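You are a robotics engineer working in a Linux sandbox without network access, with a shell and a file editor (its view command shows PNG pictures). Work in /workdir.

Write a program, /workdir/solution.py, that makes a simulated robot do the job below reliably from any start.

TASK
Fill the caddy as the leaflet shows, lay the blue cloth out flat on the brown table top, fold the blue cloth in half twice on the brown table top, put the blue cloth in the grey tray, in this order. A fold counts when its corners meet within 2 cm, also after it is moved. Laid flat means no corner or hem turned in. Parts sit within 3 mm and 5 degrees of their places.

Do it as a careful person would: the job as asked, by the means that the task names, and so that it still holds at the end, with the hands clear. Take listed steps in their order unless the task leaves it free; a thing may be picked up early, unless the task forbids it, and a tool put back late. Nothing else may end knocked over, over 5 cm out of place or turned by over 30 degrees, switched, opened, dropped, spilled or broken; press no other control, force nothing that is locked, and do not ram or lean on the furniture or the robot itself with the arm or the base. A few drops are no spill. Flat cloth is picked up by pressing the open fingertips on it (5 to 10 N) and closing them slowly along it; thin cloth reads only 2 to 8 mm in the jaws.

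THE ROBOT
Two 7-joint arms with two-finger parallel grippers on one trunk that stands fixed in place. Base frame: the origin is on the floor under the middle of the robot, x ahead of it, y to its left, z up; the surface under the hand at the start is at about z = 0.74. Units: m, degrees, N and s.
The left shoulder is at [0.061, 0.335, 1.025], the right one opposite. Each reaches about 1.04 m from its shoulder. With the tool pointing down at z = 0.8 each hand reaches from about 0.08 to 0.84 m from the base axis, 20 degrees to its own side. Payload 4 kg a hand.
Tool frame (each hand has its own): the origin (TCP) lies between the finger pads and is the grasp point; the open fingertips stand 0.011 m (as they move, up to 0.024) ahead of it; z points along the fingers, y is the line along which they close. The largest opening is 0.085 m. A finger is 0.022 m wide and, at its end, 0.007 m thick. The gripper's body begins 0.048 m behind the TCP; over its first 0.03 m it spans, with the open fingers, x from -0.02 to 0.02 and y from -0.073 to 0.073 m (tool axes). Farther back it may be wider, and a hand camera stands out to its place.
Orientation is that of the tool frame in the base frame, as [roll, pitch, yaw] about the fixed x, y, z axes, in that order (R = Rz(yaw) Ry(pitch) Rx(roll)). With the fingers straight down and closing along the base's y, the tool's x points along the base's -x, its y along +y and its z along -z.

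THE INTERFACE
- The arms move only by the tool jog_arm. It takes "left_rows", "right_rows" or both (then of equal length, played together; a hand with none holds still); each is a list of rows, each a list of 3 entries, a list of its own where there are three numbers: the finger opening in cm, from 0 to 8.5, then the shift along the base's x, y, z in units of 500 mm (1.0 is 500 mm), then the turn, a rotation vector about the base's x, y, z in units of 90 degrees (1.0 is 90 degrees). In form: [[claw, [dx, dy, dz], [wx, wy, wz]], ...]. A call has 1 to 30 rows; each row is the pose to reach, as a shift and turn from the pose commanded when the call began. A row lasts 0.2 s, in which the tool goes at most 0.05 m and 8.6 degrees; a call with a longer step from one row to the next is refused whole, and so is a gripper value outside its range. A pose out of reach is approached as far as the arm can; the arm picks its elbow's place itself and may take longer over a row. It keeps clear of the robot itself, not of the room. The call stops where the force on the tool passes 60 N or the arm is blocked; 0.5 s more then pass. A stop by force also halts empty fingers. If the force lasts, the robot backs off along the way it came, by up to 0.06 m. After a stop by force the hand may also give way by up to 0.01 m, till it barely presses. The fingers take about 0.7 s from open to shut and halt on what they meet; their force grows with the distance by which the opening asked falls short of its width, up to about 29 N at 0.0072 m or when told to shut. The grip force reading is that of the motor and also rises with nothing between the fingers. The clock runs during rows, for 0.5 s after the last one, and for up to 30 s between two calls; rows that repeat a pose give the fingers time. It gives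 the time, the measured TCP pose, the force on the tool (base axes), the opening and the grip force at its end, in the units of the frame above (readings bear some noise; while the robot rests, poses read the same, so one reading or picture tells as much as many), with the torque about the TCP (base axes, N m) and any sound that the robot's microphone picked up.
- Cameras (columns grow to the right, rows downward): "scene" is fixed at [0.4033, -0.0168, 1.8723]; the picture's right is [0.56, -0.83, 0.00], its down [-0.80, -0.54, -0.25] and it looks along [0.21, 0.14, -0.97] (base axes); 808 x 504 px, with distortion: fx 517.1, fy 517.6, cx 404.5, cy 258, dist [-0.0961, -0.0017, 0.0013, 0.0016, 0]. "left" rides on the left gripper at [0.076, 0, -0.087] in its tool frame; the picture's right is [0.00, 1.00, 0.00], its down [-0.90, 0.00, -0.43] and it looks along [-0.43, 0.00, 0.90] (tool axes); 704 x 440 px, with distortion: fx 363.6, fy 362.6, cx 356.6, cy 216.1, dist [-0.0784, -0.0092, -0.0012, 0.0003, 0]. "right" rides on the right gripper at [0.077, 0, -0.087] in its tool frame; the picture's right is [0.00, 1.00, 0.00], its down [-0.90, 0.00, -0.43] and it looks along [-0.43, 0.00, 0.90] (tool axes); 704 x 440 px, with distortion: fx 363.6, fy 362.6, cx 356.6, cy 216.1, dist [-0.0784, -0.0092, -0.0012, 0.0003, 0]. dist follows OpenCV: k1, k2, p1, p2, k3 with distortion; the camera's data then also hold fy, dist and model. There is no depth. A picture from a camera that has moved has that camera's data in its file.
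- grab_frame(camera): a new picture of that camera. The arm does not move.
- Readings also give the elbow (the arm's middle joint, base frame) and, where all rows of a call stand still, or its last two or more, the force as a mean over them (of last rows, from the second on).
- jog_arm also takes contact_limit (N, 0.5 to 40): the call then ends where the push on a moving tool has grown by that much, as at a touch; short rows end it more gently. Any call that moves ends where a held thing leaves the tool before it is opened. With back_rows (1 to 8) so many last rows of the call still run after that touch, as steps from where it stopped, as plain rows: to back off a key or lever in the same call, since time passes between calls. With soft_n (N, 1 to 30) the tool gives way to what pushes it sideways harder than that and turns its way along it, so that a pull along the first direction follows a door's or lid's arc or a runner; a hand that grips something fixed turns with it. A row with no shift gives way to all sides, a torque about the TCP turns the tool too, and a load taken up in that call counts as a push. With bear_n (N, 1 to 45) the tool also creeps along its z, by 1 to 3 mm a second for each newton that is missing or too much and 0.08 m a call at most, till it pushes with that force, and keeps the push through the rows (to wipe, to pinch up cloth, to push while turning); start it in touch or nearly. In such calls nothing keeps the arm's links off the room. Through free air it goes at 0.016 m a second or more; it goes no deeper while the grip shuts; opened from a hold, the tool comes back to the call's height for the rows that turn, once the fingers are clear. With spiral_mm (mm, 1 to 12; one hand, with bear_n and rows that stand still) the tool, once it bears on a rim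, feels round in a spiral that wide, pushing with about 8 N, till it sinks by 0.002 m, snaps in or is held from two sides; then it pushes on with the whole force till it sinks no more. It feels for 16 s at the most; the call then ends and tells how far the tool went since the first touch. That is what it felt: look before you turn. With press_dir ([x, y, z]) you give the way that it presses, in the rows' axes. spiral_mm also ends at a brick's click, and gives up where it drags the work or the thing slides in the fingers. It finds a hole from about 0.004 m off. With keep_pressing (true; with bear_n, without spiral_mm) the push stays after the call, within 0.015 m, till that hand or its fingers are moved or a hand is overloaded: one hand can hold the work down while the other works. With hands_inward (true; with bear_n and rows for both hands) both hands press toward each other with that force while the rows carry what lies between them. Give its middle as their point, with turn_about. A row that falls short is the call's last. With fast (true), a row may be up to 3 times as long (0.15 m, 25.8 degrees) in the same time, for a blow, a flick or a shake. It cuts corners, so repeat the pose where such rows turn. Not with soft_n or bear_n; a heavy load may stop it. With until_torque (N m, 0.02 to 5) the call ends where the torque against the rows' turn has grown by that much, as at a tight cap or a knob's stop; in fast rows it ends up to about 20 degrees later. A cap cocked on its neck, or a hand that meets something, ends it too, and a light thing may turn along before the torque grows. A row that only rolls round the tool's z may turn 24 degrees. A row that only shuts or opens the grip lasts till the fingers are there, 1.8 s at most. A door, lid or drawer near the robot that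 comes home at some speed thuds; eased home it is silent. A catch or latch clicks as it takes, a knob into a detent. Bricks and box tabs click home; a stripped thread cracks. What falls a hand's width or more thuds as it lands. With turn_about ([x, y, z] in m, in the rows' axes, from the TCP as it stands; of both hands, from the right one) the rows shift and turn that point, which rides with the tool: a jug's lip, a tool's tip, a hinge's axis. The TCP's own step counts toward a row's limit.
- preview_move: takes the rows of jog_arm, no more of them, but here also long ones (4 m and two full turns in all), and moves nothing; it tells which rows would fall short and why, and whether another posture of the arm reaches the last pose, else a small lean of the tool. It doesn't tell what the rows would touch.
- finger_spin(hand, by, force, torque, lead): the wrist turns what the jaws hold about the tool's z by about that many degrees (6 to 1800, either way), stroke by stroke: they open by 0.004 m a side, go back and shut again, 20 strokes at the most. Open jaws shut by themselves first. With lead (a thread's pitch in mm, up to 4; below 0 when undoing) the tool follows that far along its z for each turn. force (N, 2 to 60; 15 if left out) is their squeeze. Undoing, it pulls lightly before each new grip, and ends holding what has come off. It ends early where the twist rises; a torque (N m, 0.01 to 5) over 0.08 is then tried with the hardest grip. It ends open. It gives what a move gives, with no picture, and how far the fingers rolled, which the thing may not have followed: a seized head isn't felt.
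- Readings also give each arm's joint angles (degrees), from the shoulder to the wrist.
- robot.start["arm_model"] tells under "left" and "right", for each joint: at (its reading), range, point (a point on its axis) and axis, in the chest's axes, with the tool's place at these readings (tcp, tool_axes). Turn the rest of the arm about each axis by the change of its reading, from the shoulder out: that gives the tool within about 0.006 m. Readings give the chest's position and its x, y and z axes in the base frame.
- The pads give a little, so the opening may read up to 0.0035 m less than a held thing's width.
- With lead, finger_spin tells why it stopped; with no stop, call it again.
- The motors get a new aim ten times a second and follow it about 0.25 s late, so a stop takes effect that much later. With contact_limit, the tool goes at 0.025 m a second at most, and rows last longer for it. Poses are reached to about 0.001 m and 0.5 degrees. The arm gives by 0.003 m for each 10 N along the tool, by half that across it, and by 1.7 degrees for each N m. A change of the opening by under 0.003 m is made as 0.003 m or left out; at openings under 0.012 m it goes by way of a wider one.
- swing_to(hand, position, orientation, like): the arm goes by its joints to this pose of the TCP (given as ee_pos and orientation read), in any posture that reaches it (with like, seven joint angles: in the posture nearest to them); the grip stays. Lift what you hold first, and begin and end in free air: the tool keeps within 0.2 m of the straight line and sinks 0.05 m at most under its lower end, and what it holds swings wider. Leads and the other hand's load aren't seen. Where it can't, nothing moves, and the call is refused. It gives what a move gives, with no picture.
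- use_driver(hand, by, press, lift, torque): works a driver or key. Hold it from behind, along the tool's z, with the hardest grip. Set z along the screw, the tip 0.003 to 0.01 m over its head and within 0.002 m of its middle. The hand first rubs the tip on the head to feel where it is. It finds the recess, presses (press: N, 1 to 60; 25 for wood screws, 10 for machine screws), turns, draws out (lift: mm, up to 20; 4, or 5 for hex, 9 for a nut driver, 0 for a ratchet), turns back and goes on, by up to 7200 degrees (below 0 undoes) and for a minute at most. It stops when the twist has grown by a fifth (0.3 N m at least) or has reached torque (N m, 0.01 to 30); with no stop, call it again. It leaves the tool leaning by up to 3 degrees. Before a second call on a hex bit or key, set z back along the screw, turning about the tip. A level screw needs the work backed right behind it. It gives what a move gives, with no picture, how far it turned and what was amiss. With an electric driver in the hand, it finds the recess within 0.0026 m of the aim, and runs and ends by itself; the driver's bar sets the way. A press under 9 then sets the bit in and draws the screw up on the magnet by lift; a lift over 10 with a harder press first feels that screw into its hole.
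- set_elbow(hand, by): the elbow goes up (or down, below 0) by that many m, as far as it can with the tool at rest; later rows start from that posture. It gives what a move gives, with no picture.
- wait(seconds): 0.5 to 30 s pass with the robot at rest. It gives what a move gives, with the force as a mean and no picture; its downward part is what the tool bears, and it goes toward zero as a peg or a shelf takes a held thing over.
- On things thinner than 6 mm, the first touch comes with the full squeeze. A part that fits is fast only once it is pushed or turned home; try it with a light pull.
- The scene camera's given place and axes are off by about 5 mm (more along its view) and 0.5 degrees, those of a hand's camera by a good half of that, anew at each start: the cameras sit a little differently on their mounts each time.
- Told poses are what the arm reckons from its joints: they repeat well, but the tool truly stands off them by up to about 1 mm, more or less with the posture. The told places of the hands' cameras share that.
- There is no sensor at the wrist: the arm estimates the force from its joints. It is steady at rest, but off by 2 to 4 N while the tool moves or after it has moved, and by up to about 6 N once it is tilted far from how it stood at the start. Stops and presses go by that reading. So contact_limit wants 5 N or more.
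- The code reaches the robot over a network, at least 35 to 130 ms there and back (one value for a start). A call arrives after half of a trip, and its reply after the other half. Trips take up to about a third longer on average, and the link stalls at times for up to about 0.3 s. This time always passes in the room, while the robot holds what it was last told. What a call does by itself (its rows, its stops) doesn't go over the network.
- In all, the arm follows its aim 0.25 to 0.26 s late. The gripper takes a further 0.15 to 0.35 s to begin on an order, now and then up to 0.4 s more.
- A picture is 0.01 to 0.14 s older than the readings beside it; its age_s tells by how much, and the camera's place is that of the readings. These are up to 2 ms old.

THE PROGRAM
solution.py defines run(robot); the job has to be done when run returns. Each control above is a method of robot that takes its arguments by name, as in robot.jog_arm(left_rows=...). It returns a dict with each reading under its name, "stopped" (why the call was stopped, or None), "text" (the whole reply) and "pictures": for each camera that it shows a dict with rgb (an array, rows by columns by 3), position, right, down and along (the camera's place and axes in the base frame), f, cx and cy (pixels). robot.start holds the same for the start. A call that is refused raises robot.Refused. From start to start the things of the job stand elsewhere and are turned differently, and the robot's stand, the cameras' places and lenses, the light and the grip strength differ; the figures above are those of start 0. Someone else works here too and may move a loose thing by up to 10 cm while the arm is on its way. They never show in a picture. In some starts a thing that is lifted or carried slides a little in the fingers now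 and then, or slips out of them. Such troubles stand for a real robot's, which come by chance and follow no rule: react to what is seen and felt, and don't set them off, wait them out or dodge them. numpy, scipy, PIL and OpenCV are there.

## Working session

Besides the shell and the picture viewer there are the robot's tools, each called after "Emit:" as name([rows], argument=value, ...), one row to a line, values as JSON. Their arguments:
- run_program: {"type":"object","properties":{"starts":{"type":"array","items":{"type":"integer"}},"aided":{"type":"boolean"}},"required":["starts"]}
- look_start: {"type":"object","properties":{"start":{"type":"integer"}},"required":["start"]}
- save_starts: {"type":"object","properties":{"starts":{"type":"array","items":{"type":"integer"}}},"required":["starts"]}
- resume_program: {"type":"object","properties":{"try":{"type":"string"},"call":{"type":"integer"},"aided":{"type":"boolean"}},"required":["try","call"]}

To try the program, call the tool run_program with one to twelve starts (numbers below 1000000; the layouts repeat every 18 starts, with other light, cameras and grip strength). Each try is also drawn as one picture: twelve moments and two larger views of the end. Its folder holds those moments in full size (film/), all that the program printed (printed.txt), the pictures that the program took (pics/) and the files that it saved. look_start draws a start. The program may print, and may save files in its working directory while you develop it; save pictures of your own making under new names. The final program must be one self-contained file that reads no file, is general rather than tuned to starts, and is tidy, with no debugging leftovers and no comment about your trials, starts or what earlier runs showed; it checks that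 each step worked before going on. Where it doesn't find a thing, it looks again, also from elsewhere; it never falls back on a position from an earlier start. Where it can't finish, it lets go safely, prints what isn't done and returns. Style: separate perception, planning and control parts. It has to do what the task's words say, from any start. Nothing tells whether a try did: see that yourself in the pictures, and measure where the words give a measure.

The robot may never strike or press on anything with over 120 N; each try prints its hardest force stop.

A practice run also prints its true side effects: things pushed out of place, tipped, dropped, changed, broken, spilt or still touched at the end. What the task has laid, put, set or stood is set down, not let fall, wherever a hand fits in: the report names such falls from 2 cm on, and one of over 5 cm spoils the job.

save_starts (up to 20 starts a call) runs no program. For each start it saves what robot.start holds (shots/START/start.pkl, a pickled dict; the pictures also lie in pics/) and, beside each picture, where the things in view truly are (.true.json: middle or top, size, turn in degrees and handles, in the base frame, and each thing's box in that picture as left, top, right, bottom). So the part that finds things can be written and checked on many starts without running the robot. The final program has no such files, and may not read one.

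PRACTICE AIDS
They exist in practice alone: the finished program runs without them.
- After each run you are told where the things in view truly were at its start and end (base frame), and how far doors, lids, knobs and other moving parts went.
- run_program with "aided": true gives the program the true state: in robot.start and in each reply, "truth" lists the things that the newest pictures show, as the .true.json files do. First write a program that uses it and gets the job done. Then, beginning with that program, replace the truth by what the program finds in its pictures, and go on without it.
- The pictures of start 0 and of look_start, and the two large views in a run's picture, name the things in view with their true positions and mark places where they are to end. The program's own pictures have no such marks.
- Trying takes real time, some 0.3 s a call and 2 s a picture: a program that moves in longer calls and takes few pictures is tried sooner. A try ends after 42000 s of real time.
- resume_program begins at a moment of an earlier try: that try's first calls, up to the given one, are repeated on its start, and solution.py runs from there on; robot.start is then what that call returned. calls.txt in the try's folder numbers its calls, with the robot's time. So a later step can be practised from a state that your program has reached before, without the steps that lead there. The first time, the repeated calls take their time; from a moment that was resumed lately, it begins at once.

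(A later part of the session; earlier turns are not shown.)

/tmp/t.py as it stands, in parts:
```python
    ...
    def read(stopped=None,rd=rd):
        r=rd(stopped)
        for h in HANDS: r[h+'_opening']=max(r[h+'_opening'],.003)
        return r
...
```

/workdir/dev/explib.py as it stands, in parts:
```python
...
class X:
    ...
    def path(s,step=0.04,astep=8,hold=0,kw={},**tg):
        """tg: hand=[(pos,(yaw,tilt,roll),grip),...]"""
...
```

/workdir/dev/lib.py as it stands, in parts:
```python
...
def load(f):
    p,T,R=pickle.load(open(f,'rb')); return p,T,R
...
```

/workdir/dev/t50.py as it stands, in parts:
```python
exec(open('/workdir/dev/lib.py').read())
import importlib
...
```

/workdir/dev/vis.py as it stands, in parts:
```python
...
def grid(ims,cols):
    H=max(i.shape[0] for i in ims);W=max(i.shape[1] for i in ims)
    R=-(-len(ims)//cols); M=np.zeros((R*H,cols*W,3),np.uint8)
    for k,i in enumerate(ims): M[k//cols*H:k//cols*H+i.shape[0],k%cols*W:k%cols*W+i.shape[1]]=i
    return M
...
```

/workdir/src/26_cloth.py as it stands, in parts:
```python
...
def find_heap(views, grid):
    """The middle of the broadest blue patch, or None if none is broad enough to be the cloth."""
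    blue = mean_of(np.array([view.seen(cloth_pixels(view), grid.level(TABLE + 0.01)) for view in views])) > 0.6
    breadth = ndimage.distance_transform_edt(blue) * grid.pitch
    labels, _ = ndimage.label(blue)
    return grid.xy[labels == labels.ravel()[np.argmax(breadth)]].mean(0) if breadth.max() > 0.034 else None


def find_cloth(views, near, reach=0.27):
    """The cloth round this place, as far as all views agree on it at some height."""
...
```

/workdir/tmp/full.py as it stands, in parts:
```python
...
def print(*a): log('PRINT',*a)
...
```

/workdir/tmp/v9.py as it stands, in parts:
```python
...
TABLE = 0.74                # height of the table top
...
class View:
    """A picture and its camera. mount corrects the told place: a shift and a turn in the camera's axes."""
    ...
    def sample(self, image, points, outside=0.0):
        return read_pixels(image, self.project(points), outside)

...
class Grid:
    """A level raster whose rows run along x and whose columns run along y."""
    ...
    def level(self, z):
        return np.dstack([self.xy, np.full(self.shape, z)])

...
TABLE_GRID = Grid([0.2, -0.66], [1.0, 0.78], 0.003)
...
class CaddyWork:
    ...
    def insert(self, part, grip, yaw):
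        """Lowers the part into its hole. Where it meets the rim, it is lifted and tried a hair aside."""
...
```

```bash
cd /workdir; cat > dev/ver.py <<'E'
exec(open('/workdir/dev/lib.py').read()); sys.path.insert(0,'dev'); import vis
def pic(f):
    p=json.load(open(f[:-4]+'.json')); p['rgb']=cv2.imread(f)[...,::-1].copy(); return p
def pairs(d):
    F=sorted(glob.glob(d+'/pics/*.png')); out=[]
    for a,b in zip(F,F[1:]):
        na,nb=int(os.path.basename(a)[:3]),int(os.path.basename(b)[:3])
        if a.endswith('left.png') and b.endswith('right.png') and nb==na+1: out.append((a,b))
    return out
def top(views,mid,half,pitch):
    g=Grid(mid-half,mid+half,pitch); ims=[]
    for v in views:
        im=v.sample(v.rgb,g.level(TABLE+0.002)); ims.append(np.ascontiguousarray(np.clip(im*1.25,0,255).astype(np.uint8)[::-1,::-1,::-1]))
    return ims
for name,k,half,pitch in (('flat',-5,0.16,0.0008),('fold',-4,0.10,0.0005),('tray',-1,0.10,0.0005)):
    ims=[]
    for d in sys.argv[1:]:
        P=pairs(d)[k]; V=[View(pic(f)) for f in P]
        mid=find_heap(V,TABLE_GRID); c=find_cloth(V,mid)
        print(name,d[-3:],os.path.basename(P[0])[:3],'share %.3f'%c.share,'sides',c.lengths*1000,'diag',c.diagonals*1000,'gap',np.array([x.gap for x in c.corners])*1000,'swerve %.1f'%(c.worst_swerve*1000))
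        for im in top(V,c.middle,half,pitch):
            cv2.putText(im,d[-3:],(2,14),0,.5,(0,255,255),1); ims.append(im)
    n=len(ims)//2
    cv2.imwrite(f'tmp/ver_{name}_a.png',vis.grid(ims[:n],4)); cv2.imwrite(f'tmp/ver_{name}_b.png',vis.grid(ims[n:],4))
E
python dev/ver.py runs/058_start1*; grep -n "^CLOTH" src/*.py
```

```text
flat 114 479 share 0.988 sides [286.02 287.34 283.57 282.86] diag [410.11 395.7 ] gap [-2.78  2.37  6.92 -0.99] swerve 15.0
flat 115 407 share 1.020 sides [291.19 284.78 290.15 295.58] diag [406.22 415.11] gap [ 2.1   5.57 15.37  1.99] swerve 11.2
flat 116 226 share 1.012 sides [290.25 295.13 287.03 286.93] diag [410.92 408.81] gap [0.15 2.66 4.44 8.87] swerve 4.3
flat 117 396 share 0.987 sides [292.34 285.81 285.67 288.74] diag [403.56 411.36] gap [ 1.76  2.69 12.77  4.39] swerve 6.9
flat 118 337 share 0.956 sides [286.55 292.06 296.09 283.34] diag [408.94 409.83] gap [ 5.82  3.78  0.57 -0.61] swerve 7.5
flat 119 265 share 1.015 sides [288.99 293.45 295.02 288.63] diag [410.24 414.26] gap [8.71 6.53 0.9  0.66] swerve 6.7
flat 120 189 share 0.962 sides [275.15 280.33 289.45 288.31] diag [399.91 401.25] gap [12.6   0.22  7.37 -5.88] swerve 14.7
flat 121 340 share 0.979 sides [292.25 291.15 279.7  288.13] diag [407.21 406.75] gap [ 3.63  1.03  0.99 -0.33] swerve 11.8
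flat 122 474 share 0.993 sides [284.56 278.98 285.29 297.44] diag [405.45 404.89] gap [ 1.58  4.94 -0.36  1.96] swerve 6.7
flat 123 323 share 1.015 sides [291.99 293.02 295.56 288.03] diag [410.72 415.58] gap [2.32 3.07 1.68 3.46] swerve 3.4
flat 124 156 share 1.011 sides [296.03 296.92 287.6  291.74] diag [415.16 413.72] gap [ 4.68 -1.55  2.09  6.19] swerve 5.5
flat 125 196 share 1.002 sides [291.81 290.77 287.84 280.62] diag [406.19 407.66] gap [3.05 1.39 5.51 0.39] swerve 7.3
fold 114 499 share 0.259 sides [144.49 147.67 142.75 142.88] diag [203.27 205.26] gap [7.   2.35 2.74 1.47] swerve 4.6
fold 115 426 share 0.262 sides [147.1  144.65 148.1  146.07] diag [208.78 205.52] gap [2.55 2.27 3.65 1.62] swerve 2.8
fold 116 247 share 0.259 sides [144.08 144.82 147.01 145.23] diag [206.73 204.17] gap [2.   2.23 2.29 2.76] swerve 3.7
fold 117 415 share 0.254 sides [149.78 145.96 144.76 142.91] diag [205.15 207.35] gap [ 3.49  1.19  2.08 -0.09] swerve 4.0
fold 118 356 share 0.237 sides [145.07 137.92 142.53 136.33] diag [193.56 203.7 ] gap [7.68 0.08 0.26 0.15] swerve 6.7
fold 119 285 share 0.262 sides [145.95 145.81 145.79 143.6 ] diag [203.26 207.66] gap [ 6.85  2.73  4.55 -2.02] swerve 5.8
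fold 120 210 share 0.253 sides [146.75 140.93 148.02 140.61] diag [202.43 205.17] gap [6.32 2.58 1.88 0.16] swerve 5.7
fold 121 359 share 0.257 sides [145.15 144.91 143.9  146.38] diag [205.01 205.34] gap [1.29 1.97 1.08 2.84] swerve 4.0
fold 122 493 share 0.259 sides [143.11 144.97 142.43 144.17] diag [202.18 204.19] gap [9.97 2.99 3.5  4.37] swerve 6.0
fold 123 343 share 0.258 sides [151.41 141.63 146.55 136.67] diag [203.31 204.35] gap [5.35 1.92 2.   3.25] swerve 6.7
fold 124 177 share 0.265 sides [142.81 149.15 143.37 145.6 ] diag [204.96 205.84] gap [3.51 4.99 4.28 3.5 ] swerve 6.1
fold 125 217 share 0.262 sides [149.14 146.9  144.98 145.07] diag [205.72 208.67] gap [1.54 3.51 3.05 2.01] swerve 3.2
tray 114 556 share 0.294 sides [146.91 146.66 152.83 151.7 ] diag [210.35 212.51] gap [9.17 7.18 8.26 4.47] swerve 8.7
tray 115 484 share 0.297 sides [155.4  143.78 154.31 153.08] diag [213.91 214.99] gap [ 3.19  3.53  5.2  12.47] swerve 8.7
tray 116 306 share 0.292 sides [148.64 150.09 148.88 147.38] diag [210.14 210.57] gap [8.76 5.91 7.83 7.62] swerve 8.8
tray 117 473 share 0.292 sides [153.77 148.23 152.16 149.02] diag [213.7  212.86] gap [4.93 5.86 4.45 4.59] swerve 6.6
tray 118 414 share 0.279 sides [152.26 139.85 154.15 142.46] diag [205.11 211.46] gap [7.44 4.14 6.5  9.88] swerve 6.8
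tray 119 344 share 0.297 sides [152.78 141.88 155.61 145.76] diag [210.47 211.21] gap [ 4.6   9.04  2.75 16.21] swerve 15.1
tray 120 270 share 0.287 sides [154.9  143.1  153.91 146.37] diag [209.61 213.63] gap [4.21 5.91 7.47 6.63] swerve 5.3
tray 121 417 share 0.290 sides [147.02 148.28 150.51 151.51] diag [212.52 209.82] gap [ 5.06  6.73  3.83 11.62] swerve 6.8
tray 122 550 share 0.288 sides [151.66 145.65 148.68 149.52] diag [206.88 214.13] gap [6.2  5.11 9.29 5.91] swerve 6.5
tray 123 401 share 0.282 sides [148.96 143.79 147.26 152.43] diag [209.58 209.25] gap [ 0.67  4.77  0.83 15.49] swerve 9.8
tray 124 237 share 0.296 sides [147.69 154.82 141.42 156.73] diag [212.99 211.99] gap [11.47  6.66  4.86  9.19] swerve 10.7
tray 125 276 share 0.296 sides [152.11 148.75 151.13 149.1 ] diag [212.38 212.67] gap [5.52 7.69 6.   9.78] swerve 7.2
src/00_head.py:28:CLOTH = 0.292               # the cloth's side
```

View /workdir/tmp/ver_flat_a.png

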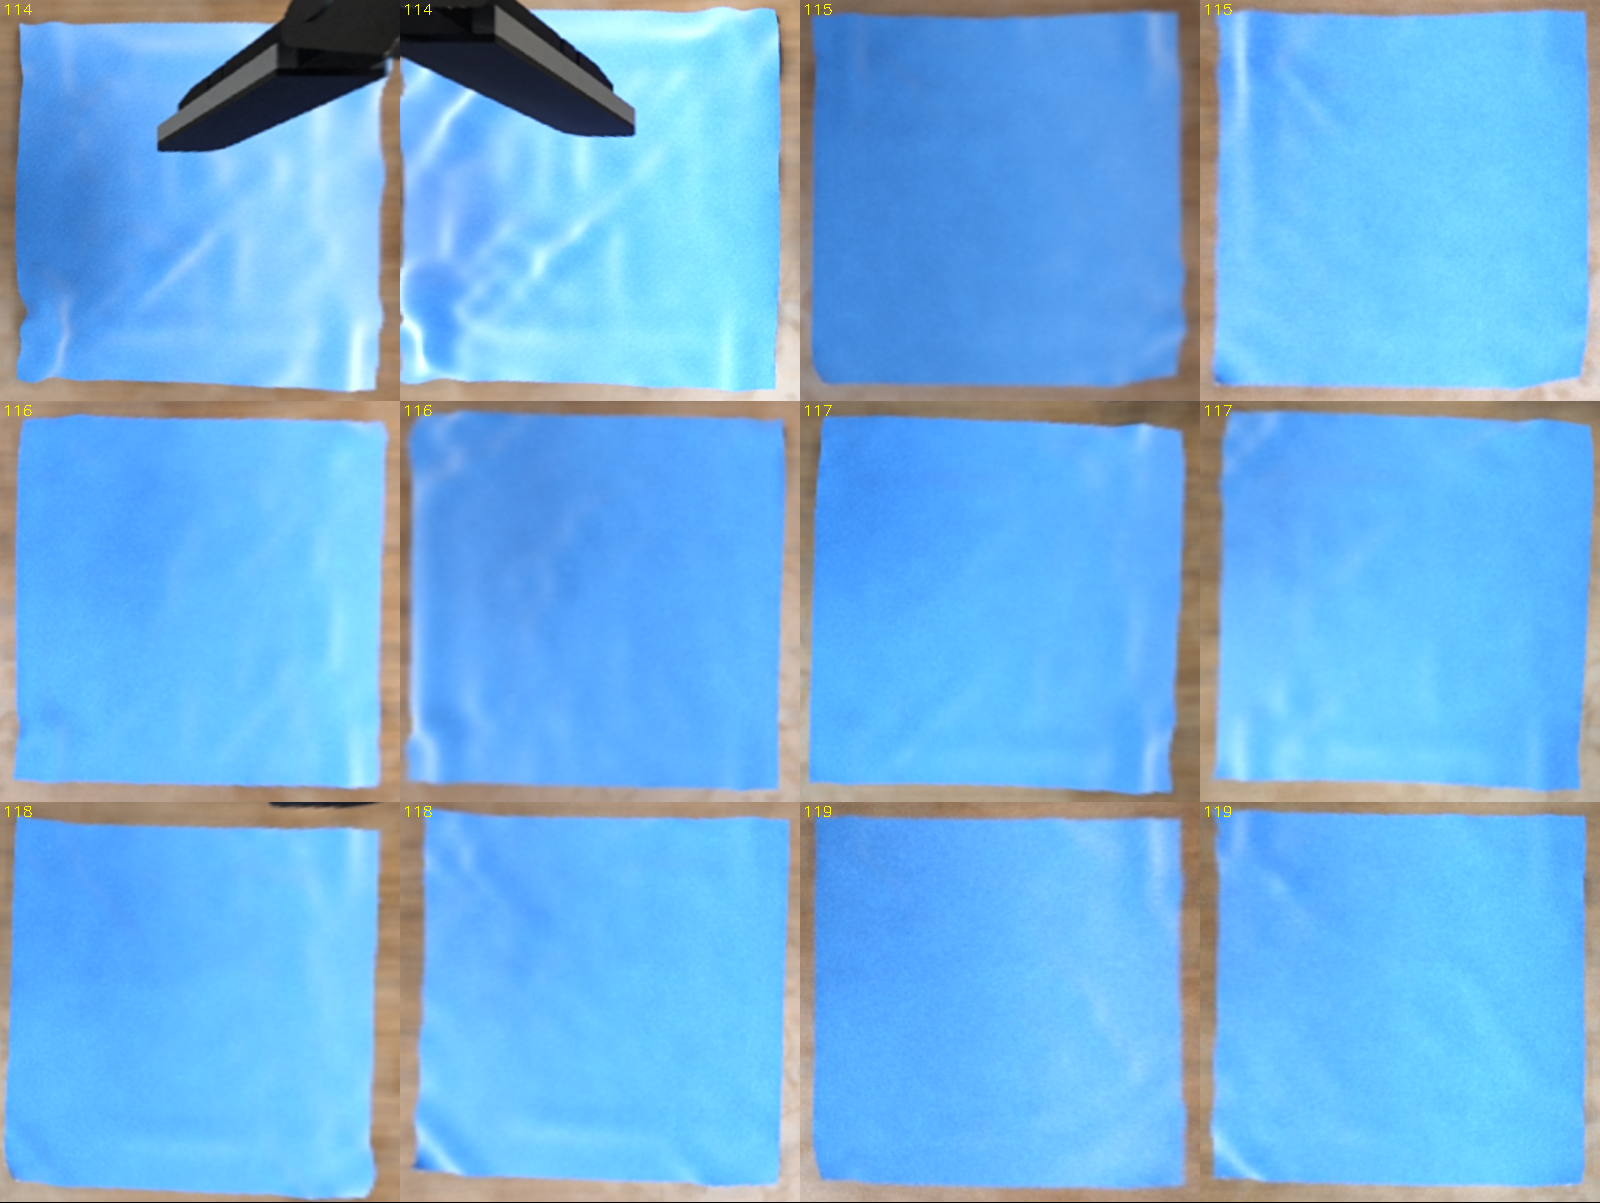

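View /workdir/tmp/ver_flat_b.png

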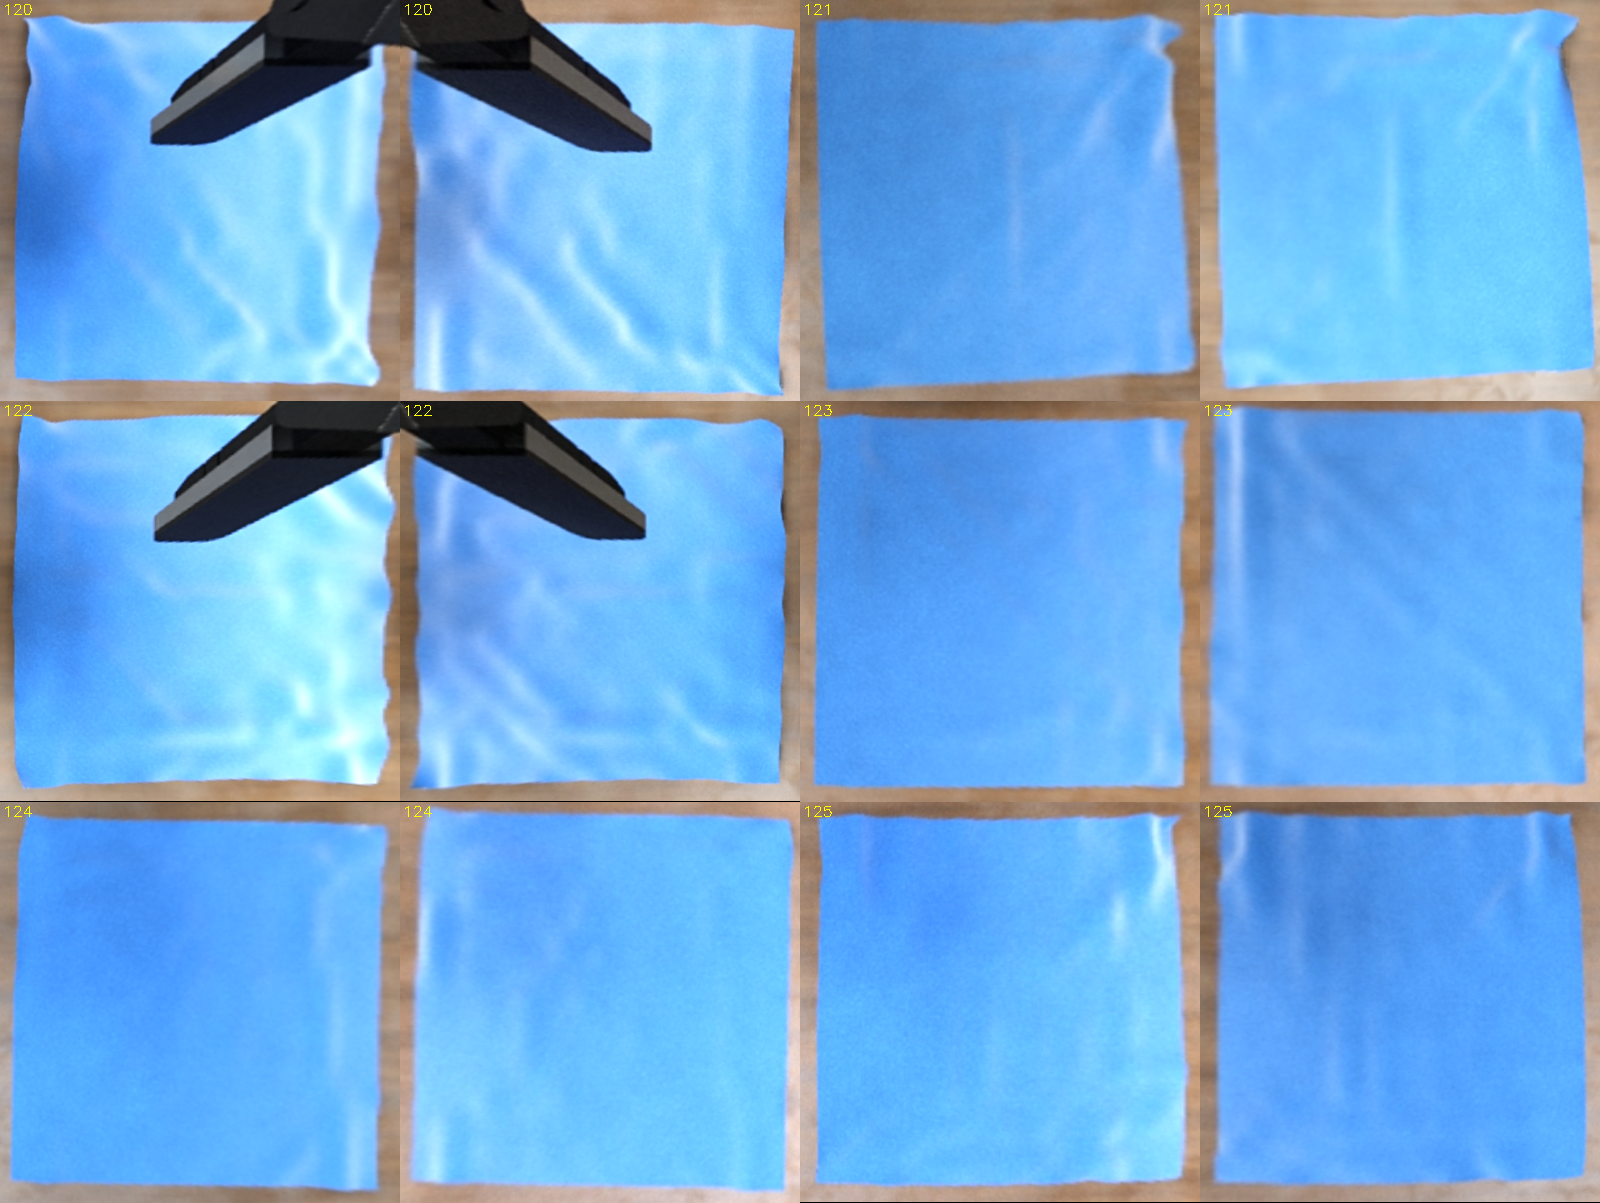

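```bash
cd /workdir; python - <<'E'
import cv2,numpy as np
for n in('fold','tray'):
    a,b=[cv2.imread(f'tmp/ver_{n}_{k}.png') for k in 'ab']
    cv2.imwrite(f'tmp/ver_{n}.png',cv2.resize(np.hstack([a,b]),None,fx=.6,fy=.6,interpolation=cv2.INTER_AREA))
E
```

```text
(no output)
```

View /workdir/tmp/ver_fold.png

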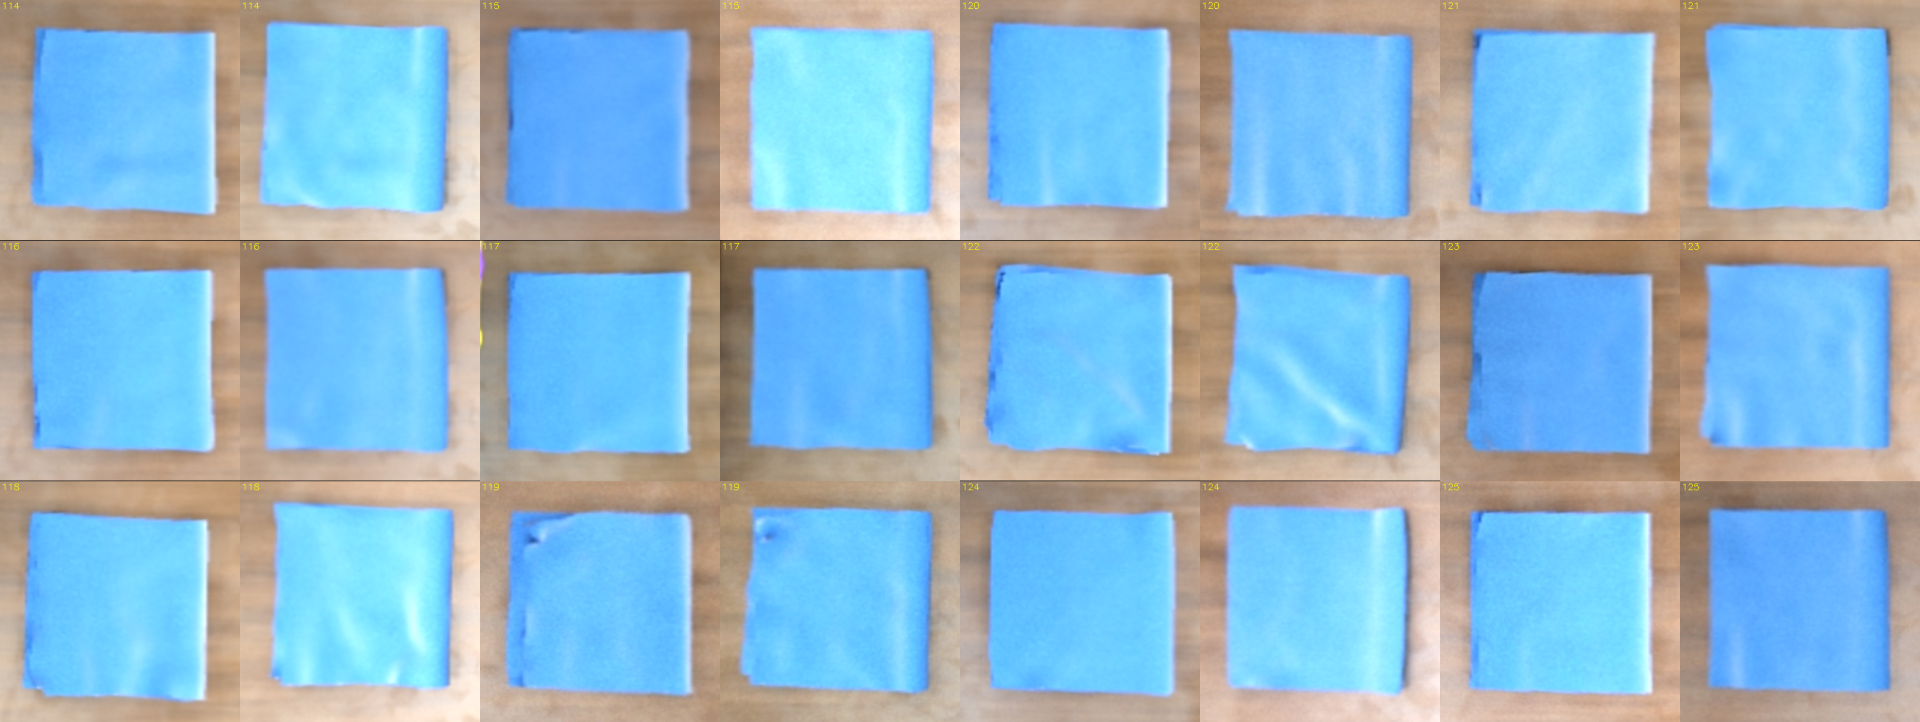

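View /workdir/tmp/ver_tray.png

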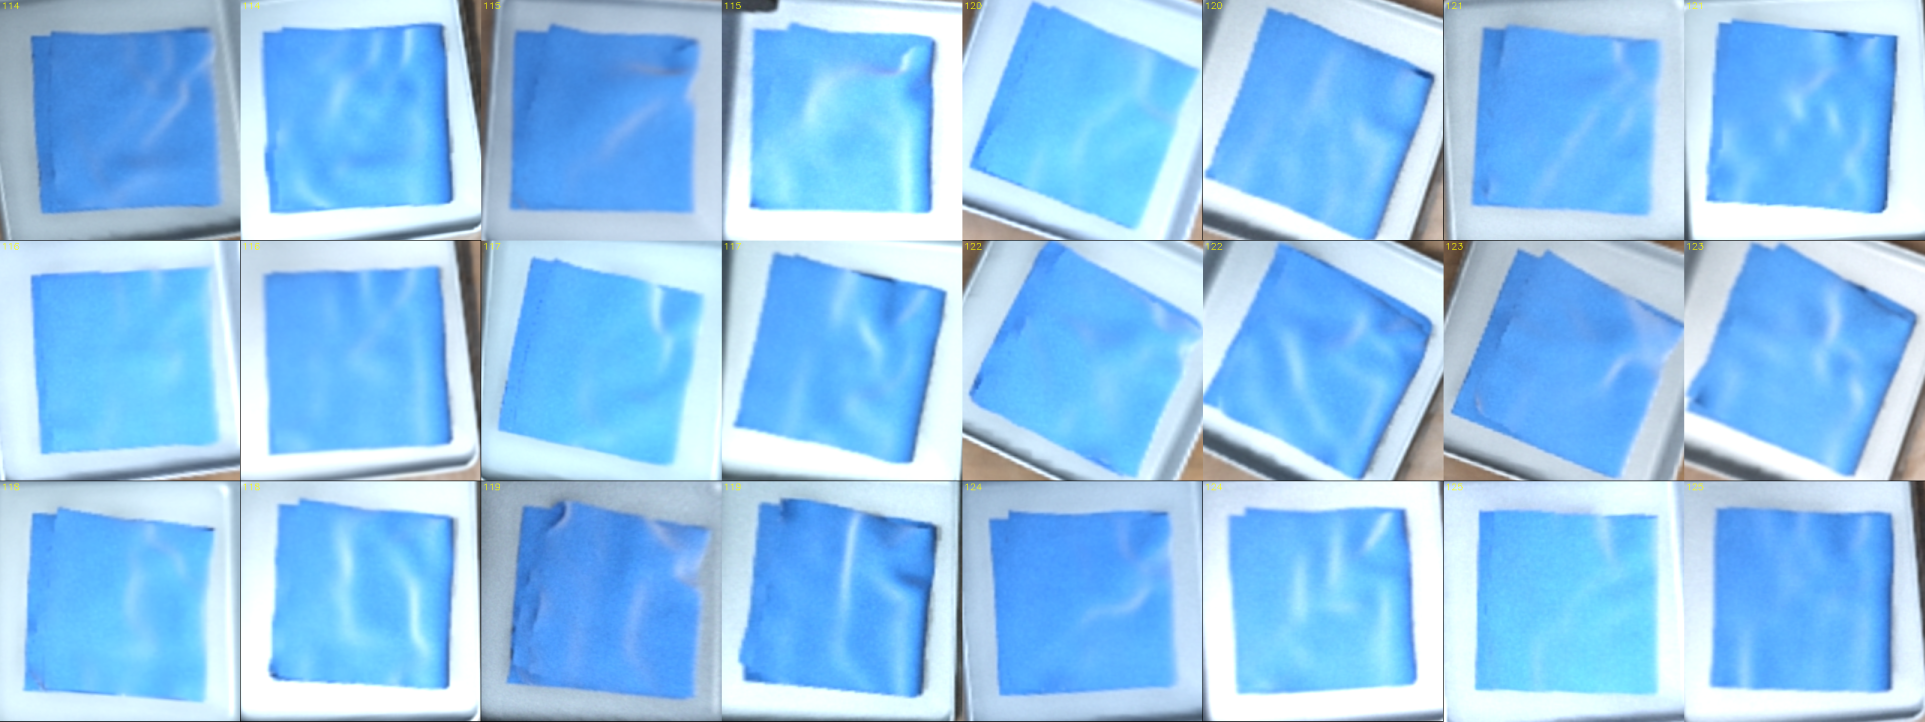

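```bash
cd /workdir; cat dev/end.py; ls dev tmp | head -120; cat src/46_plan_cloth.py
```

```text
# end.py: paste-free evaluation from hand-copied end corners
import numpy as np, itertools
E={114:[[0.612,-0.086,0.749],[0.615,-0.092,0.75],[0.618,-0.097,0.753],[0.611,-0.087,0.745]],
115:[[0.321,-0.171,0.745],[0.325,-0.177,0.755],[0.334,-0.176,0.749],[0.33,-0.18,0.749]],
116:[[0.429,-0.07,0.748],[0.433,-0.074,0.751],[0.432,-0.08,0.751],[0.431,-0.075,0.747]],
117:[[0.489,-0.246,0.751],[0.492,-0.253,0.75],[0.491,-0.259,0.75],[0.489,-0.248,0.745]],
118:[[0.462,-0.073,0.745],[0.469,-0.081,0.761],[0.473,-0.077,0.759],[0.468,-0.085,0.758]],
119:[[0.597,-0.295,0.745],[0.6,-0.303,0.755],[0.614,-0.296,0.753],[0.607,-0.307,0.756]],
120:[[0.506,-0.113,0.748],[0.505,-0.125,0.752],[0.51,-0.117,0.753],[0.506,-0.116,0.748]],
121:[[0.529,-0.159,0.748],[0.537,-0.166,0.752],[0.532,-0.169,0.751],[0.528,-0.158,0.745]],
122:[[0.476,-0.142,0.746],[0.473,-0.143,0.754],[0.475,-0.143,0.754],[0.468,-0.156,0.75]],
123:[[0.578,-0.106,0.745],[0.578,-0.108,0.746],[0.59,-0.109,0.749],[0.586,-0.123,0.759]],
124:[[0.537,-0.031,0.746],[0.543,-0.032,0.747],[0.545,-0.039,0.751],[0.537,-0.036,0.745]],
125:[[0.39,-0.113,0.746],[0.397,-0.121,0.748],[0.39,-0.125,0.753],[0.389,-0.114,0.745]]}
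for s,c in E.items():
    c=np.array(c)*1e3; print(s,'3D %.1f'%max(np.linalg.norm(a-b) for a,b in itertools.combinations(c,2)),'level %.1f'%max(np.linalg.norm((a-b)[:2]) for a,b in itertools.combinations(c,2)),'from mean %.1f'%np.linalg.norm(c-c.mean(0),axis=1).max())
# caddy: x,y,yaw, then the four parts
K={114:[.583,.381,85,.576,.308,.58,.355,.584,.4,.588,.452],115:[.609,.381,165,.681,.362,.633,.375,.591,.386,.54,.398],116:[.697,.301,84,.689,.228,.694,.276,.699,.32,.704,.372],
117:[.478,.105,-3,.404,.11,.452,.108,.496,.105,.549,.102],118:[.656,.417,35,.595,.375,.635,.403,.67,.428,.713,.459],119:[.578,.443,157,.646,.414,.601,.433,.561,.449,.512,.47],
120:[.628,.286,-119,.663,.35,.639,.309,.619,.27,.593,.223],121:[.671,.329,-104,.689,.4,.677,.353,.667,.311,.654,.259],122:[.592,.449,-98,.603,.523,.596,.476,.59,.431,.583,.379],
123:[.607,.244,81,.595,.172,.602,.218,.609,.263,.617,.314],124:[.645,.338,32,.582,.299,.622,.324,.659,.347,.705,.376],125:[.591,.311,84,.583,.238,.589,.286,.593,.329,.599,.381]}
for s,k in K.items():
    u=np.array([np.cos(np.radians(k[2])),np.sin(np.radians(k[2]))]); P=np.array(k[3:]).reshape(4,2)-k[:2]
    print(s,np.round(np.linalg.norm(P-np.outer([-.074,-.0262,.0176,.0703],u),axis=1)*1e3,1))
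dev:
const.py
e1.py
e10.py
e11.py
e12.py
e13.py
e2.py
e3.py
e4.py
e5.py
e6.py
e7.py
e8.py
e9.py
end.py
ex.sh
explib.py
f1.py
f2.py
f3.py
f4.py
g1.py
g2.py
g3.py
g4.py
g5.py
g6.py
g7.py
h0.py
h0_v6.py
h1.py
hook.py
i1.py
i2.py
i5.py
i6.py
i7.py
j1.py
j2.py
j3.py
j4.py
j5.py
k1.py
k2.py
k3.py
k4.py
k5.py
k6.py
k7.py
last.sh
lg.sh
lg2.py
lg3.py
lg4.py
lib.py
m.py
mk.sh
mock.py
mont.py
names.py
o.py
passes.py
r0.py
show.py
state.py
sub.py
sum.py
t10.py
t11.py
t12.py
t13.py
t14.py
t15.py
t16.py
t17.py
t18.py
t19.py
t20.py
t21.py
t22.py
t23.py
t24.py
t25.py
t26.py
t27.py
t28.py
t29.py
t3.py
t30.py
t31.py
t32.py
t33.py
t34.py
t35.py
t36.py
t4.py
t40.py
t41.py
t42.py
t43.py
t44.py
t45.py
t46.py
t47.py
t48.py
t49.py
t5.py
t50.py
t6.py
t7.py
t8.py
t9.py
t_cal.py
t_cal2.py
tail.py
v.sh
ver.py
vis.py
x2.py
# ---------------------------------------------------------------- planning: the cloth

FULL_DROP, HALF_DROP = CLOTH - 0.02, CLOTH / 2 - 0.02    # how far cloth hangs below the fingertips
BACKING = 0.016                                          # how far the hands go back as they set a hem down
HEM_INSET = 0.013                                        # how far inside the hems the first fold is pinched


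@dataclass(frozen=True, eq=False)
class Hold:
    """How the hands take the cloth and lay it down. pinches are their poses when they take it, from this opening
    and with this push, sliding toward each other by slack. When they lay it, they have these yaws,
    line is the bearing from the right hand to the left, and way is the bearing in which they draw it."""
    pinches: dict
    yaws: dict
    line: float
    way: float
    jaws: float = 3.8
    push: float = 8.0
    slack: float = 0.0

    def poses(self, middle, width, z):
        """Two hands lean only about the line between them, so that their wrists stay apart."""
        lean = direction(self.line - 90) if len(self.yaws) == 2 else None
        return {h: turned_pose(h, at(middle + SIDE[h] * width / 2 * direction(self.line), z), yaw, lean) for h, yaw in self.yaws.items()}


def point_pinch(tip):
    """The spot and the bearing of a ridge along a tip's middle, far enough in for both fingers to stand on cloth."""
    inset = np.clip(0.026 / math.tan(math.radians(min(tip.angle, 90) / 2)) - 0.011, 0.019, 0.034)
    return tip.xy + inset * tip.inward, bearing(tip.inward)


def hem_pinch(cloth, tip, toward):
    """The spot and the bearing of a ridge square to the hem that leads from a tip toward another, or None if none does."""
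    way = unit(toward - tip.xy)
    first, second = (cloth.edge_near(tip.xy + along * way) for along in (0.012, 0.06))
    if tip.angle < 64 or norm(second - tip.xy - 0.06 * way) > 0.02 or way @ tip.inward < 0.3:
        return None
    hem = unit(second - first)
    across = leftward(hem) * np.sign(leftward(way) @ tip.inward)
    along = 0.028 + 0.011 / math.tan(math.radians(min(tip.angle, 90)))
    return cloth.edge_near(tip.xy + along * hem) + 0.011 * across, bearing(across)


def tip_cost(tip, let_go, missed):
    """Low for a tip that is likely a true corner. What was let go of last is less so than what hung from it."""
    cost = max(0.0, tip.angle - 105) / 40 + (0.0 if tip.clean else max(0.1, (tip.angle - 50) / 60))
    cost += 1.2 * ramp(tip.gap, 0.007, 0.018)
    cost += 0.3 * any(norm(tip.xy - xy) < 0.07 for xy in let_go)
    return cost + 0.9 * sum(norm(tip.xy - xy) < 0.05 for xy in missed)


def corner_holds(tips, cloth, posts):
    """The ways to take these two tips, one in each hand, each with its cost."""
    for (left, right), flips in itertools.product(itertools.permutations(tips), itertools.product((0, 180), repeat=2)):
        line = nearest_angle(bearing(left.xy - right.xy), 90)
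        if abs(line - 90) > 115:
            continue
        outward = 1.0 if ((left.xy + right.xy) / 2 - cloth.middle) @ direction(line - 90) > 0 else -1.0
        pinches, yaws, cost = {}, {}, abs(line - 90) / 180
        for hand, tip, other, flip in zip(HANDS, (left, right), (right, left), flips):
            by_hem = hem_pinch(cloth, tip, other.xy) if cloth.share > HEAPED else None
            spot, ridge = by_hem or point_pinch(tip)
            pinches[hand] = pinch_pose(hand, spot, ridge + flip)
            carried = pinches[hand].yaw + 90 - line
            yaws[hand] = nearest_angle(bearing([-outward, 0 if by_hem else -SIDE[hand]]) + flip, carried)
            laid = turned_pose(hand, [0.48 + 0.13 * outward, SIDE[hand] * 0.12 - 0.12, TOUCH], yaws[hand])
            askew = abs(nearest_angle(pinches[hand].yaw - ridge - flip, 0)) + abs(laid.yaw - yaws[hand])
            cost += askew / 30 + ((yaws[hand] - carried) / 100) ** 2 + strain(hand, pinches[hand]) + 0.6 * strain(hand, laid)
        gap = gap_between_hands(*pinches.values())
        if gap > 0.03 and all(gap_to_posts(p, 4, posts) > 0.006 for p in pinches.values()):
            yield cost, Hold(pinches, yaws, 90.0, 90 - 90 * outward, slack=min(0.016, (gap - 0.03) / 2))


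def way_cost(cloth, hold):
    """Drawn away from the robot, the cloth comes up over the table's edge, which turns its hem out.
    A heap is better drawn the other way, so that its true corners lie ready for that."""
    return 0.25 * (hold.way != 0) if cloth.share > HEAPED else 0.1 * (hold.way == 0)


def plan_spreading(cloth, posts, let_go, missed):
    """The hold most likely to have two neighbouring corners, or None."""
    options = []
    for a, b in itertools.combinations(cloth.tips, 2):
        apart = norm(a.xy - b.xy)
        if 0.12 < apart < 1.5 * CLOTH:
            cost = 4 * abs(CLOTH - apart) + 0.8 * (apart > CLOTH + 0.03)
            cost += min(0.4, 10 * cloth.swerve(a.xy, b.xy)) if cloth.share > HEAPED else 0.0
            cost += tip_cost(a, let_go, missed) + tip_cost(b, let_go, missed)
            options += [(cost + 0.3 * effort + way_cost(cloth, hold), hold) for effort, hold in corner_holds((a, b), cloth, posts)]
    return min(options, key=lambda option: option[0], default=(0, None))[1]


def plan_trailing(cloth, posts, let_go, missed):
    """The right hand alone on one tip, to draw the cloth out along the table. None if no tip can be taken."""
    options = []
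    for tip, flip in itertools.product(cloth.tips, (0, 180)):
        spot, ridge = point_pinch(tip)
        pinch = pinch_pose("right", spot, ridge + flip)
        askew = abs(nearest_angle(pinch.yaw - ridge - flip, 0))
        if gap_to_posts(pinch, 4, posts) > 0.006:
            cost = tip_cost(tip, let_go, missed) + askew / 60 + 0.5 * strain("right", pinch)
            options.append((cost, Hold({"right": pinch}, {"right": -90.0 - flip}, 0.0, 90.0)))
    return min(options, key=lambda option: option[0], default=(0, None))[1]


def fingertip_pose(hand, xy, way, posts):
    """Shut fingers on this spot, set to push this way, with the camera on the side that suits better."""
    poses = [tool_pose(hand, at(xy, TOUCH), bearing(way) + turn) for turn in (90, -90)]
    return max(poses, key=lambda pose: min(gap_to_posts(pose, 0, posts), 0.03) - abs(pose.yaw - free_yaw(hand, xy)) / 10000)


def plan_pull(ends, by, posts):
    """Fingertips set on these two corners, which keeps them from rolling under, and their slides away from each other."""
    ends = sorted(ends, key=lambda xy: -xy[1])
    out = {h: SIDE[h] * unit(ends[0] - ends[1]) for h in HANDS}
    return {h: fingertip_pose(h, xy - 0.013 * out[h], out[h], posts) for h, xy in zip(HANDS, ends)}, {h: by * out[h] for h in HANDS}


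def hand_for(corner):
    return "left" if corner.inward[1] < 0 else "right"


def uncurling_stroke(corner, posts):
    """Half open fingers go outward over the corner in an arc, which turns a flap out, and end astride its crease."""
    end = fingertip_pose(hand_for(corner), corner.point + 0.03 * corner.inward, corner.inward, posts)
    arc = ((0.042, 0.0), (0.028, 0.004), (0.016, 0.011), (0.009, 0.009), (0.0, 0.004))
    return [end.shifted(at(back * corner.inward, z)) for back, z in arc]


def plan_first_fold(cloth, aside):
    """The hands take the middles of the left and the right hem, with their cameras between them."""
    left, right = (cloth.edge_near(sum(cloth.side_toward(angle)) / 2) for angle in (90, 270))
    along = unit(left - right)
    pinches = {h: pinch_pose(h, xy - SIDE[h] * HEM_INSET * along + aside * leftward(along), bearing(SIDE[h] * along))
               for h, xy in zip(HANDS, (left, right))}
    return Hold(pinches, {"left": -270.0, "right": -90.0}, 90.0, 0.0)


def swinging_path(start, other_end):
    """One end of the first fold goes round its middle, low and over the hems, so that its half rolls over onto the other."""
    middle, arm = (start.xy + other_end) / 2, (start.xy - other_end) / 2
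    path = []
    for share in np.linspace(0, 1, 15)[1:]:
        z = 0.006 + 0.034 * min(1, 10 * share, 10 * (1 - share))
        xy = middle + math.sqrt(arm @ arm - z * z) * direction(bearing(arm) - share * 181.5)
        path.append(turned_pose("right", at(xy, TOUCH + z), start.yaw - share * 180))
    return path


def plan_carrying(cloth, inset, jaws):
    """The right hand's pinch in the corner where both folds meet, which binds all four layers."""
    corner = cloth.corner_toward(-45)
    pinch = pinch_pose("right", corner.xy + inset * corner.inward, bearing(corner.inward))
    return Hold({"right": pinch}, {"right": pinch.yaw}, 0.0, bearing(-corner.inward), jaws=jaws, push=18.0)


def loading_stations(start, tray, way):
    """The (middle, z) along which the folded cloth is drawn, low over the tray's corner and onto its floor."""
    end = Placed(tray.xy, nearest_angle(tray.yaw + 45, way, 90)).point([0.075, -0.012])
    scale, floor = min(1.0, norm(end - start) / 0.15), TOUCH + TRAY_FLOOR - TABLE
    return [(start + share * (end - start), floor + 0.004 + scale * z) for share, z in
            ((0.04, 0.03), (0.15, 0.045), (0.45, 0.042), (0.7, 0.026), (0.88, 0.009), (1.0, 0.0))]


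def carrying_path(hold, start, middle, width, z):
    """From the hands' poses straight up, then across and round with the cloth hanging between them."""
    span = start.get("left", start["right"]).xy - start["right"].xy
    first_middle, first_line = start["right"].xy + span / 2, nearest_angle(bearing(span), hold.line)
    end = hold.poses(middle, width, z)
    path = {h: [] for h in start}
    for share, height in ((0, 0.25), (0.02, 0.6), (0.1, 0.92), (0.3, 1), (0.55, 1), (0.8, 1), (1, 1)):
        centre = first_middle + share * (middle - first_middle)
        for h in start:
            xy = centre + SIDE[h] * width / 2 * direction(first_line + share * (hold.line - first_line))
            path[h].append(turned_pose(h, at(xy, TOUCH + height * (z - TOUCH)), start[h].yaw + share * (end[h].yaw - start[h].yaw)))
    return path


def draping_stations(end, way, drop):
    """The (middle, z) down and along which a cloth that hangs so far trails out flat behind the hands."""
    return [(end - back * direction(way), TOUCH + z) for back, z in
            ((drop + 0.07, drop + 0.02), (drop + 0.045, drop - 0.005), (drop - 0.005, drop - 0.04), (0.045, 0.017), (0, 0.004))]


def edge_stations(end, edge, drop):
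    """As draping_stations, but the hem goes down before the table's edge and is drawn up over it, so that it can't tuck under."""
    low = max(0.04, drop - 0.13)
    return [(np.array([x, end[1]]), TOUCH + z) for x, z in
            ((edge - 0.022, drop + 0.02), (edge - 0.022, low), (edge + 0.03, 0.02 + low / 2), (edge + 0.1, 0.03),
             (end[0] - 0.045, 0.017), (end[0], 0.004))]


def backing_in(stations, way):
    """These stations with another end: the hands stay clear of the table and then come down backward,
    so that corners which hang from them are turned out and not under."""
    end = stations[-1][0]
    return stations[:-2] + [(end - back * direction(way), TOUCH + z) for back, z in ((0.035, 0.024), (0, 0.022), (BACKING, 0.002))]


def paths_through(hold, stations, width):
    poses = [hold.poses(middle, width, z) for middle, z in stations]
    return {h: [p[h] for p in poses] for h in hold.yaws}


def cloth_view_poses(xy, z=1.06):
    return {h: tool_pose(h, at([xy[0], xy[1] + SIDE[h] * 0.13], z), -90 * SIDE[h]) for h in HANDS}
```

```bash
cd /workdir; python dev/end.py | head -12; cmp solution.py runs/058_start125/solution.py && echo same_as_tried; wc -l solution.py; grep -nE "^(import|from) " solution.py; echo "-- file/debug use:"; grep -nE "open\(|pickle|imwrite|imread|truth|\.save|TODO|DEBUG|breakpoint" solution.py; echo "-- prints:"; grep -n "print(" solution.py; echo "-- trial words:"; grep -niE "trial[s ]|earlier run|start [0-9]+|practice|tried" solution.py; python -m pyflakes solution.py 2>&1 | head; for s in 114 115 116 117 118 119 120 121 122 123 124 125; do echo "$s: $(tr '\n' '|' < runs/058_start$s/printed.txt)"; done
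```

```text
114 3D 14.6 level 12.5 from mean 8.5
115 3D 14.5 level 13.9 from mean 9.4
116 3D 10.9 level 10.4 from mean 5.6
117 3D 13.2 level 13.2 from mean 7.6
118 3D 19.2 level 13.4 from mean 13.7
119 3D 19.1 level 17.0 from mean 11.7
120 3D 12.7 level 12.0 from mean 7.7
121 3D 13.9 level 12.0 from mean 7.3
122 3D 16.6 level 16.1 from mean 11.2
123 3D 23.4 level 18.8 from mean 15.1
124 3D 12.4 level 11.3 from mean 7.4
125 3D 13.9 level 12.0 from mean 8.5
same_as_tried
2022 solution.py
7:import itertools
8:import math
9:from dataclasses import dataclass, field, replace
10:from functools import cached_property
12:import cv2
13:import numpy as np
14:from scipy import ndimage
15:from scipy.optimize import least_squares
16:from scipy.spatial.transform import Rotation
-- file/debug use:
741:def lies_open(cloth):
1818:                if lies_open(cloth):
1841:            if short < 0.007 or not lies_open(cloth) or cloth.worst_gap > 0.0115 + curl:
-- prints:
1501:                    print(f"{part.name}: {trouble}; looking again")
1825:                print(f"cloth: {trouble}; looking again")
2008:                print(f"cloth: {trouble}; beginning anew")
2020:        print(f"not done: {', '.join(STEPS[job.done:])} ({trouble})")
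-- trial words:
273:            return np.concatenate([np.sum((view.project(model(start + trial * spread, view)[0][clear]) - found) * normals, 1)
360:            across = np.sum((View(pictures[-1], trial * spread).project(points) - found) * normals, 1)
1594:        """Lowers the part into its hole. Where it meets the rim, it is lifted and tried a hair aside."""
python3.13: No module named pyflakes
114: cloth: its corners came apart; beginning anew|
115: 
116: 
117: screen cleaner: it does not go into its hole; looking again|
118: 
119: 
120: 
121: cloth: its corners don't meet; beginning anew|
122: cloth: its corners don't meet; beginning anew|
123: cloth: the right arm fell short; looking again|cloth: the left arm fell short; looking again|
124: 
125: cloth: the right arm fell short; looking again|
```

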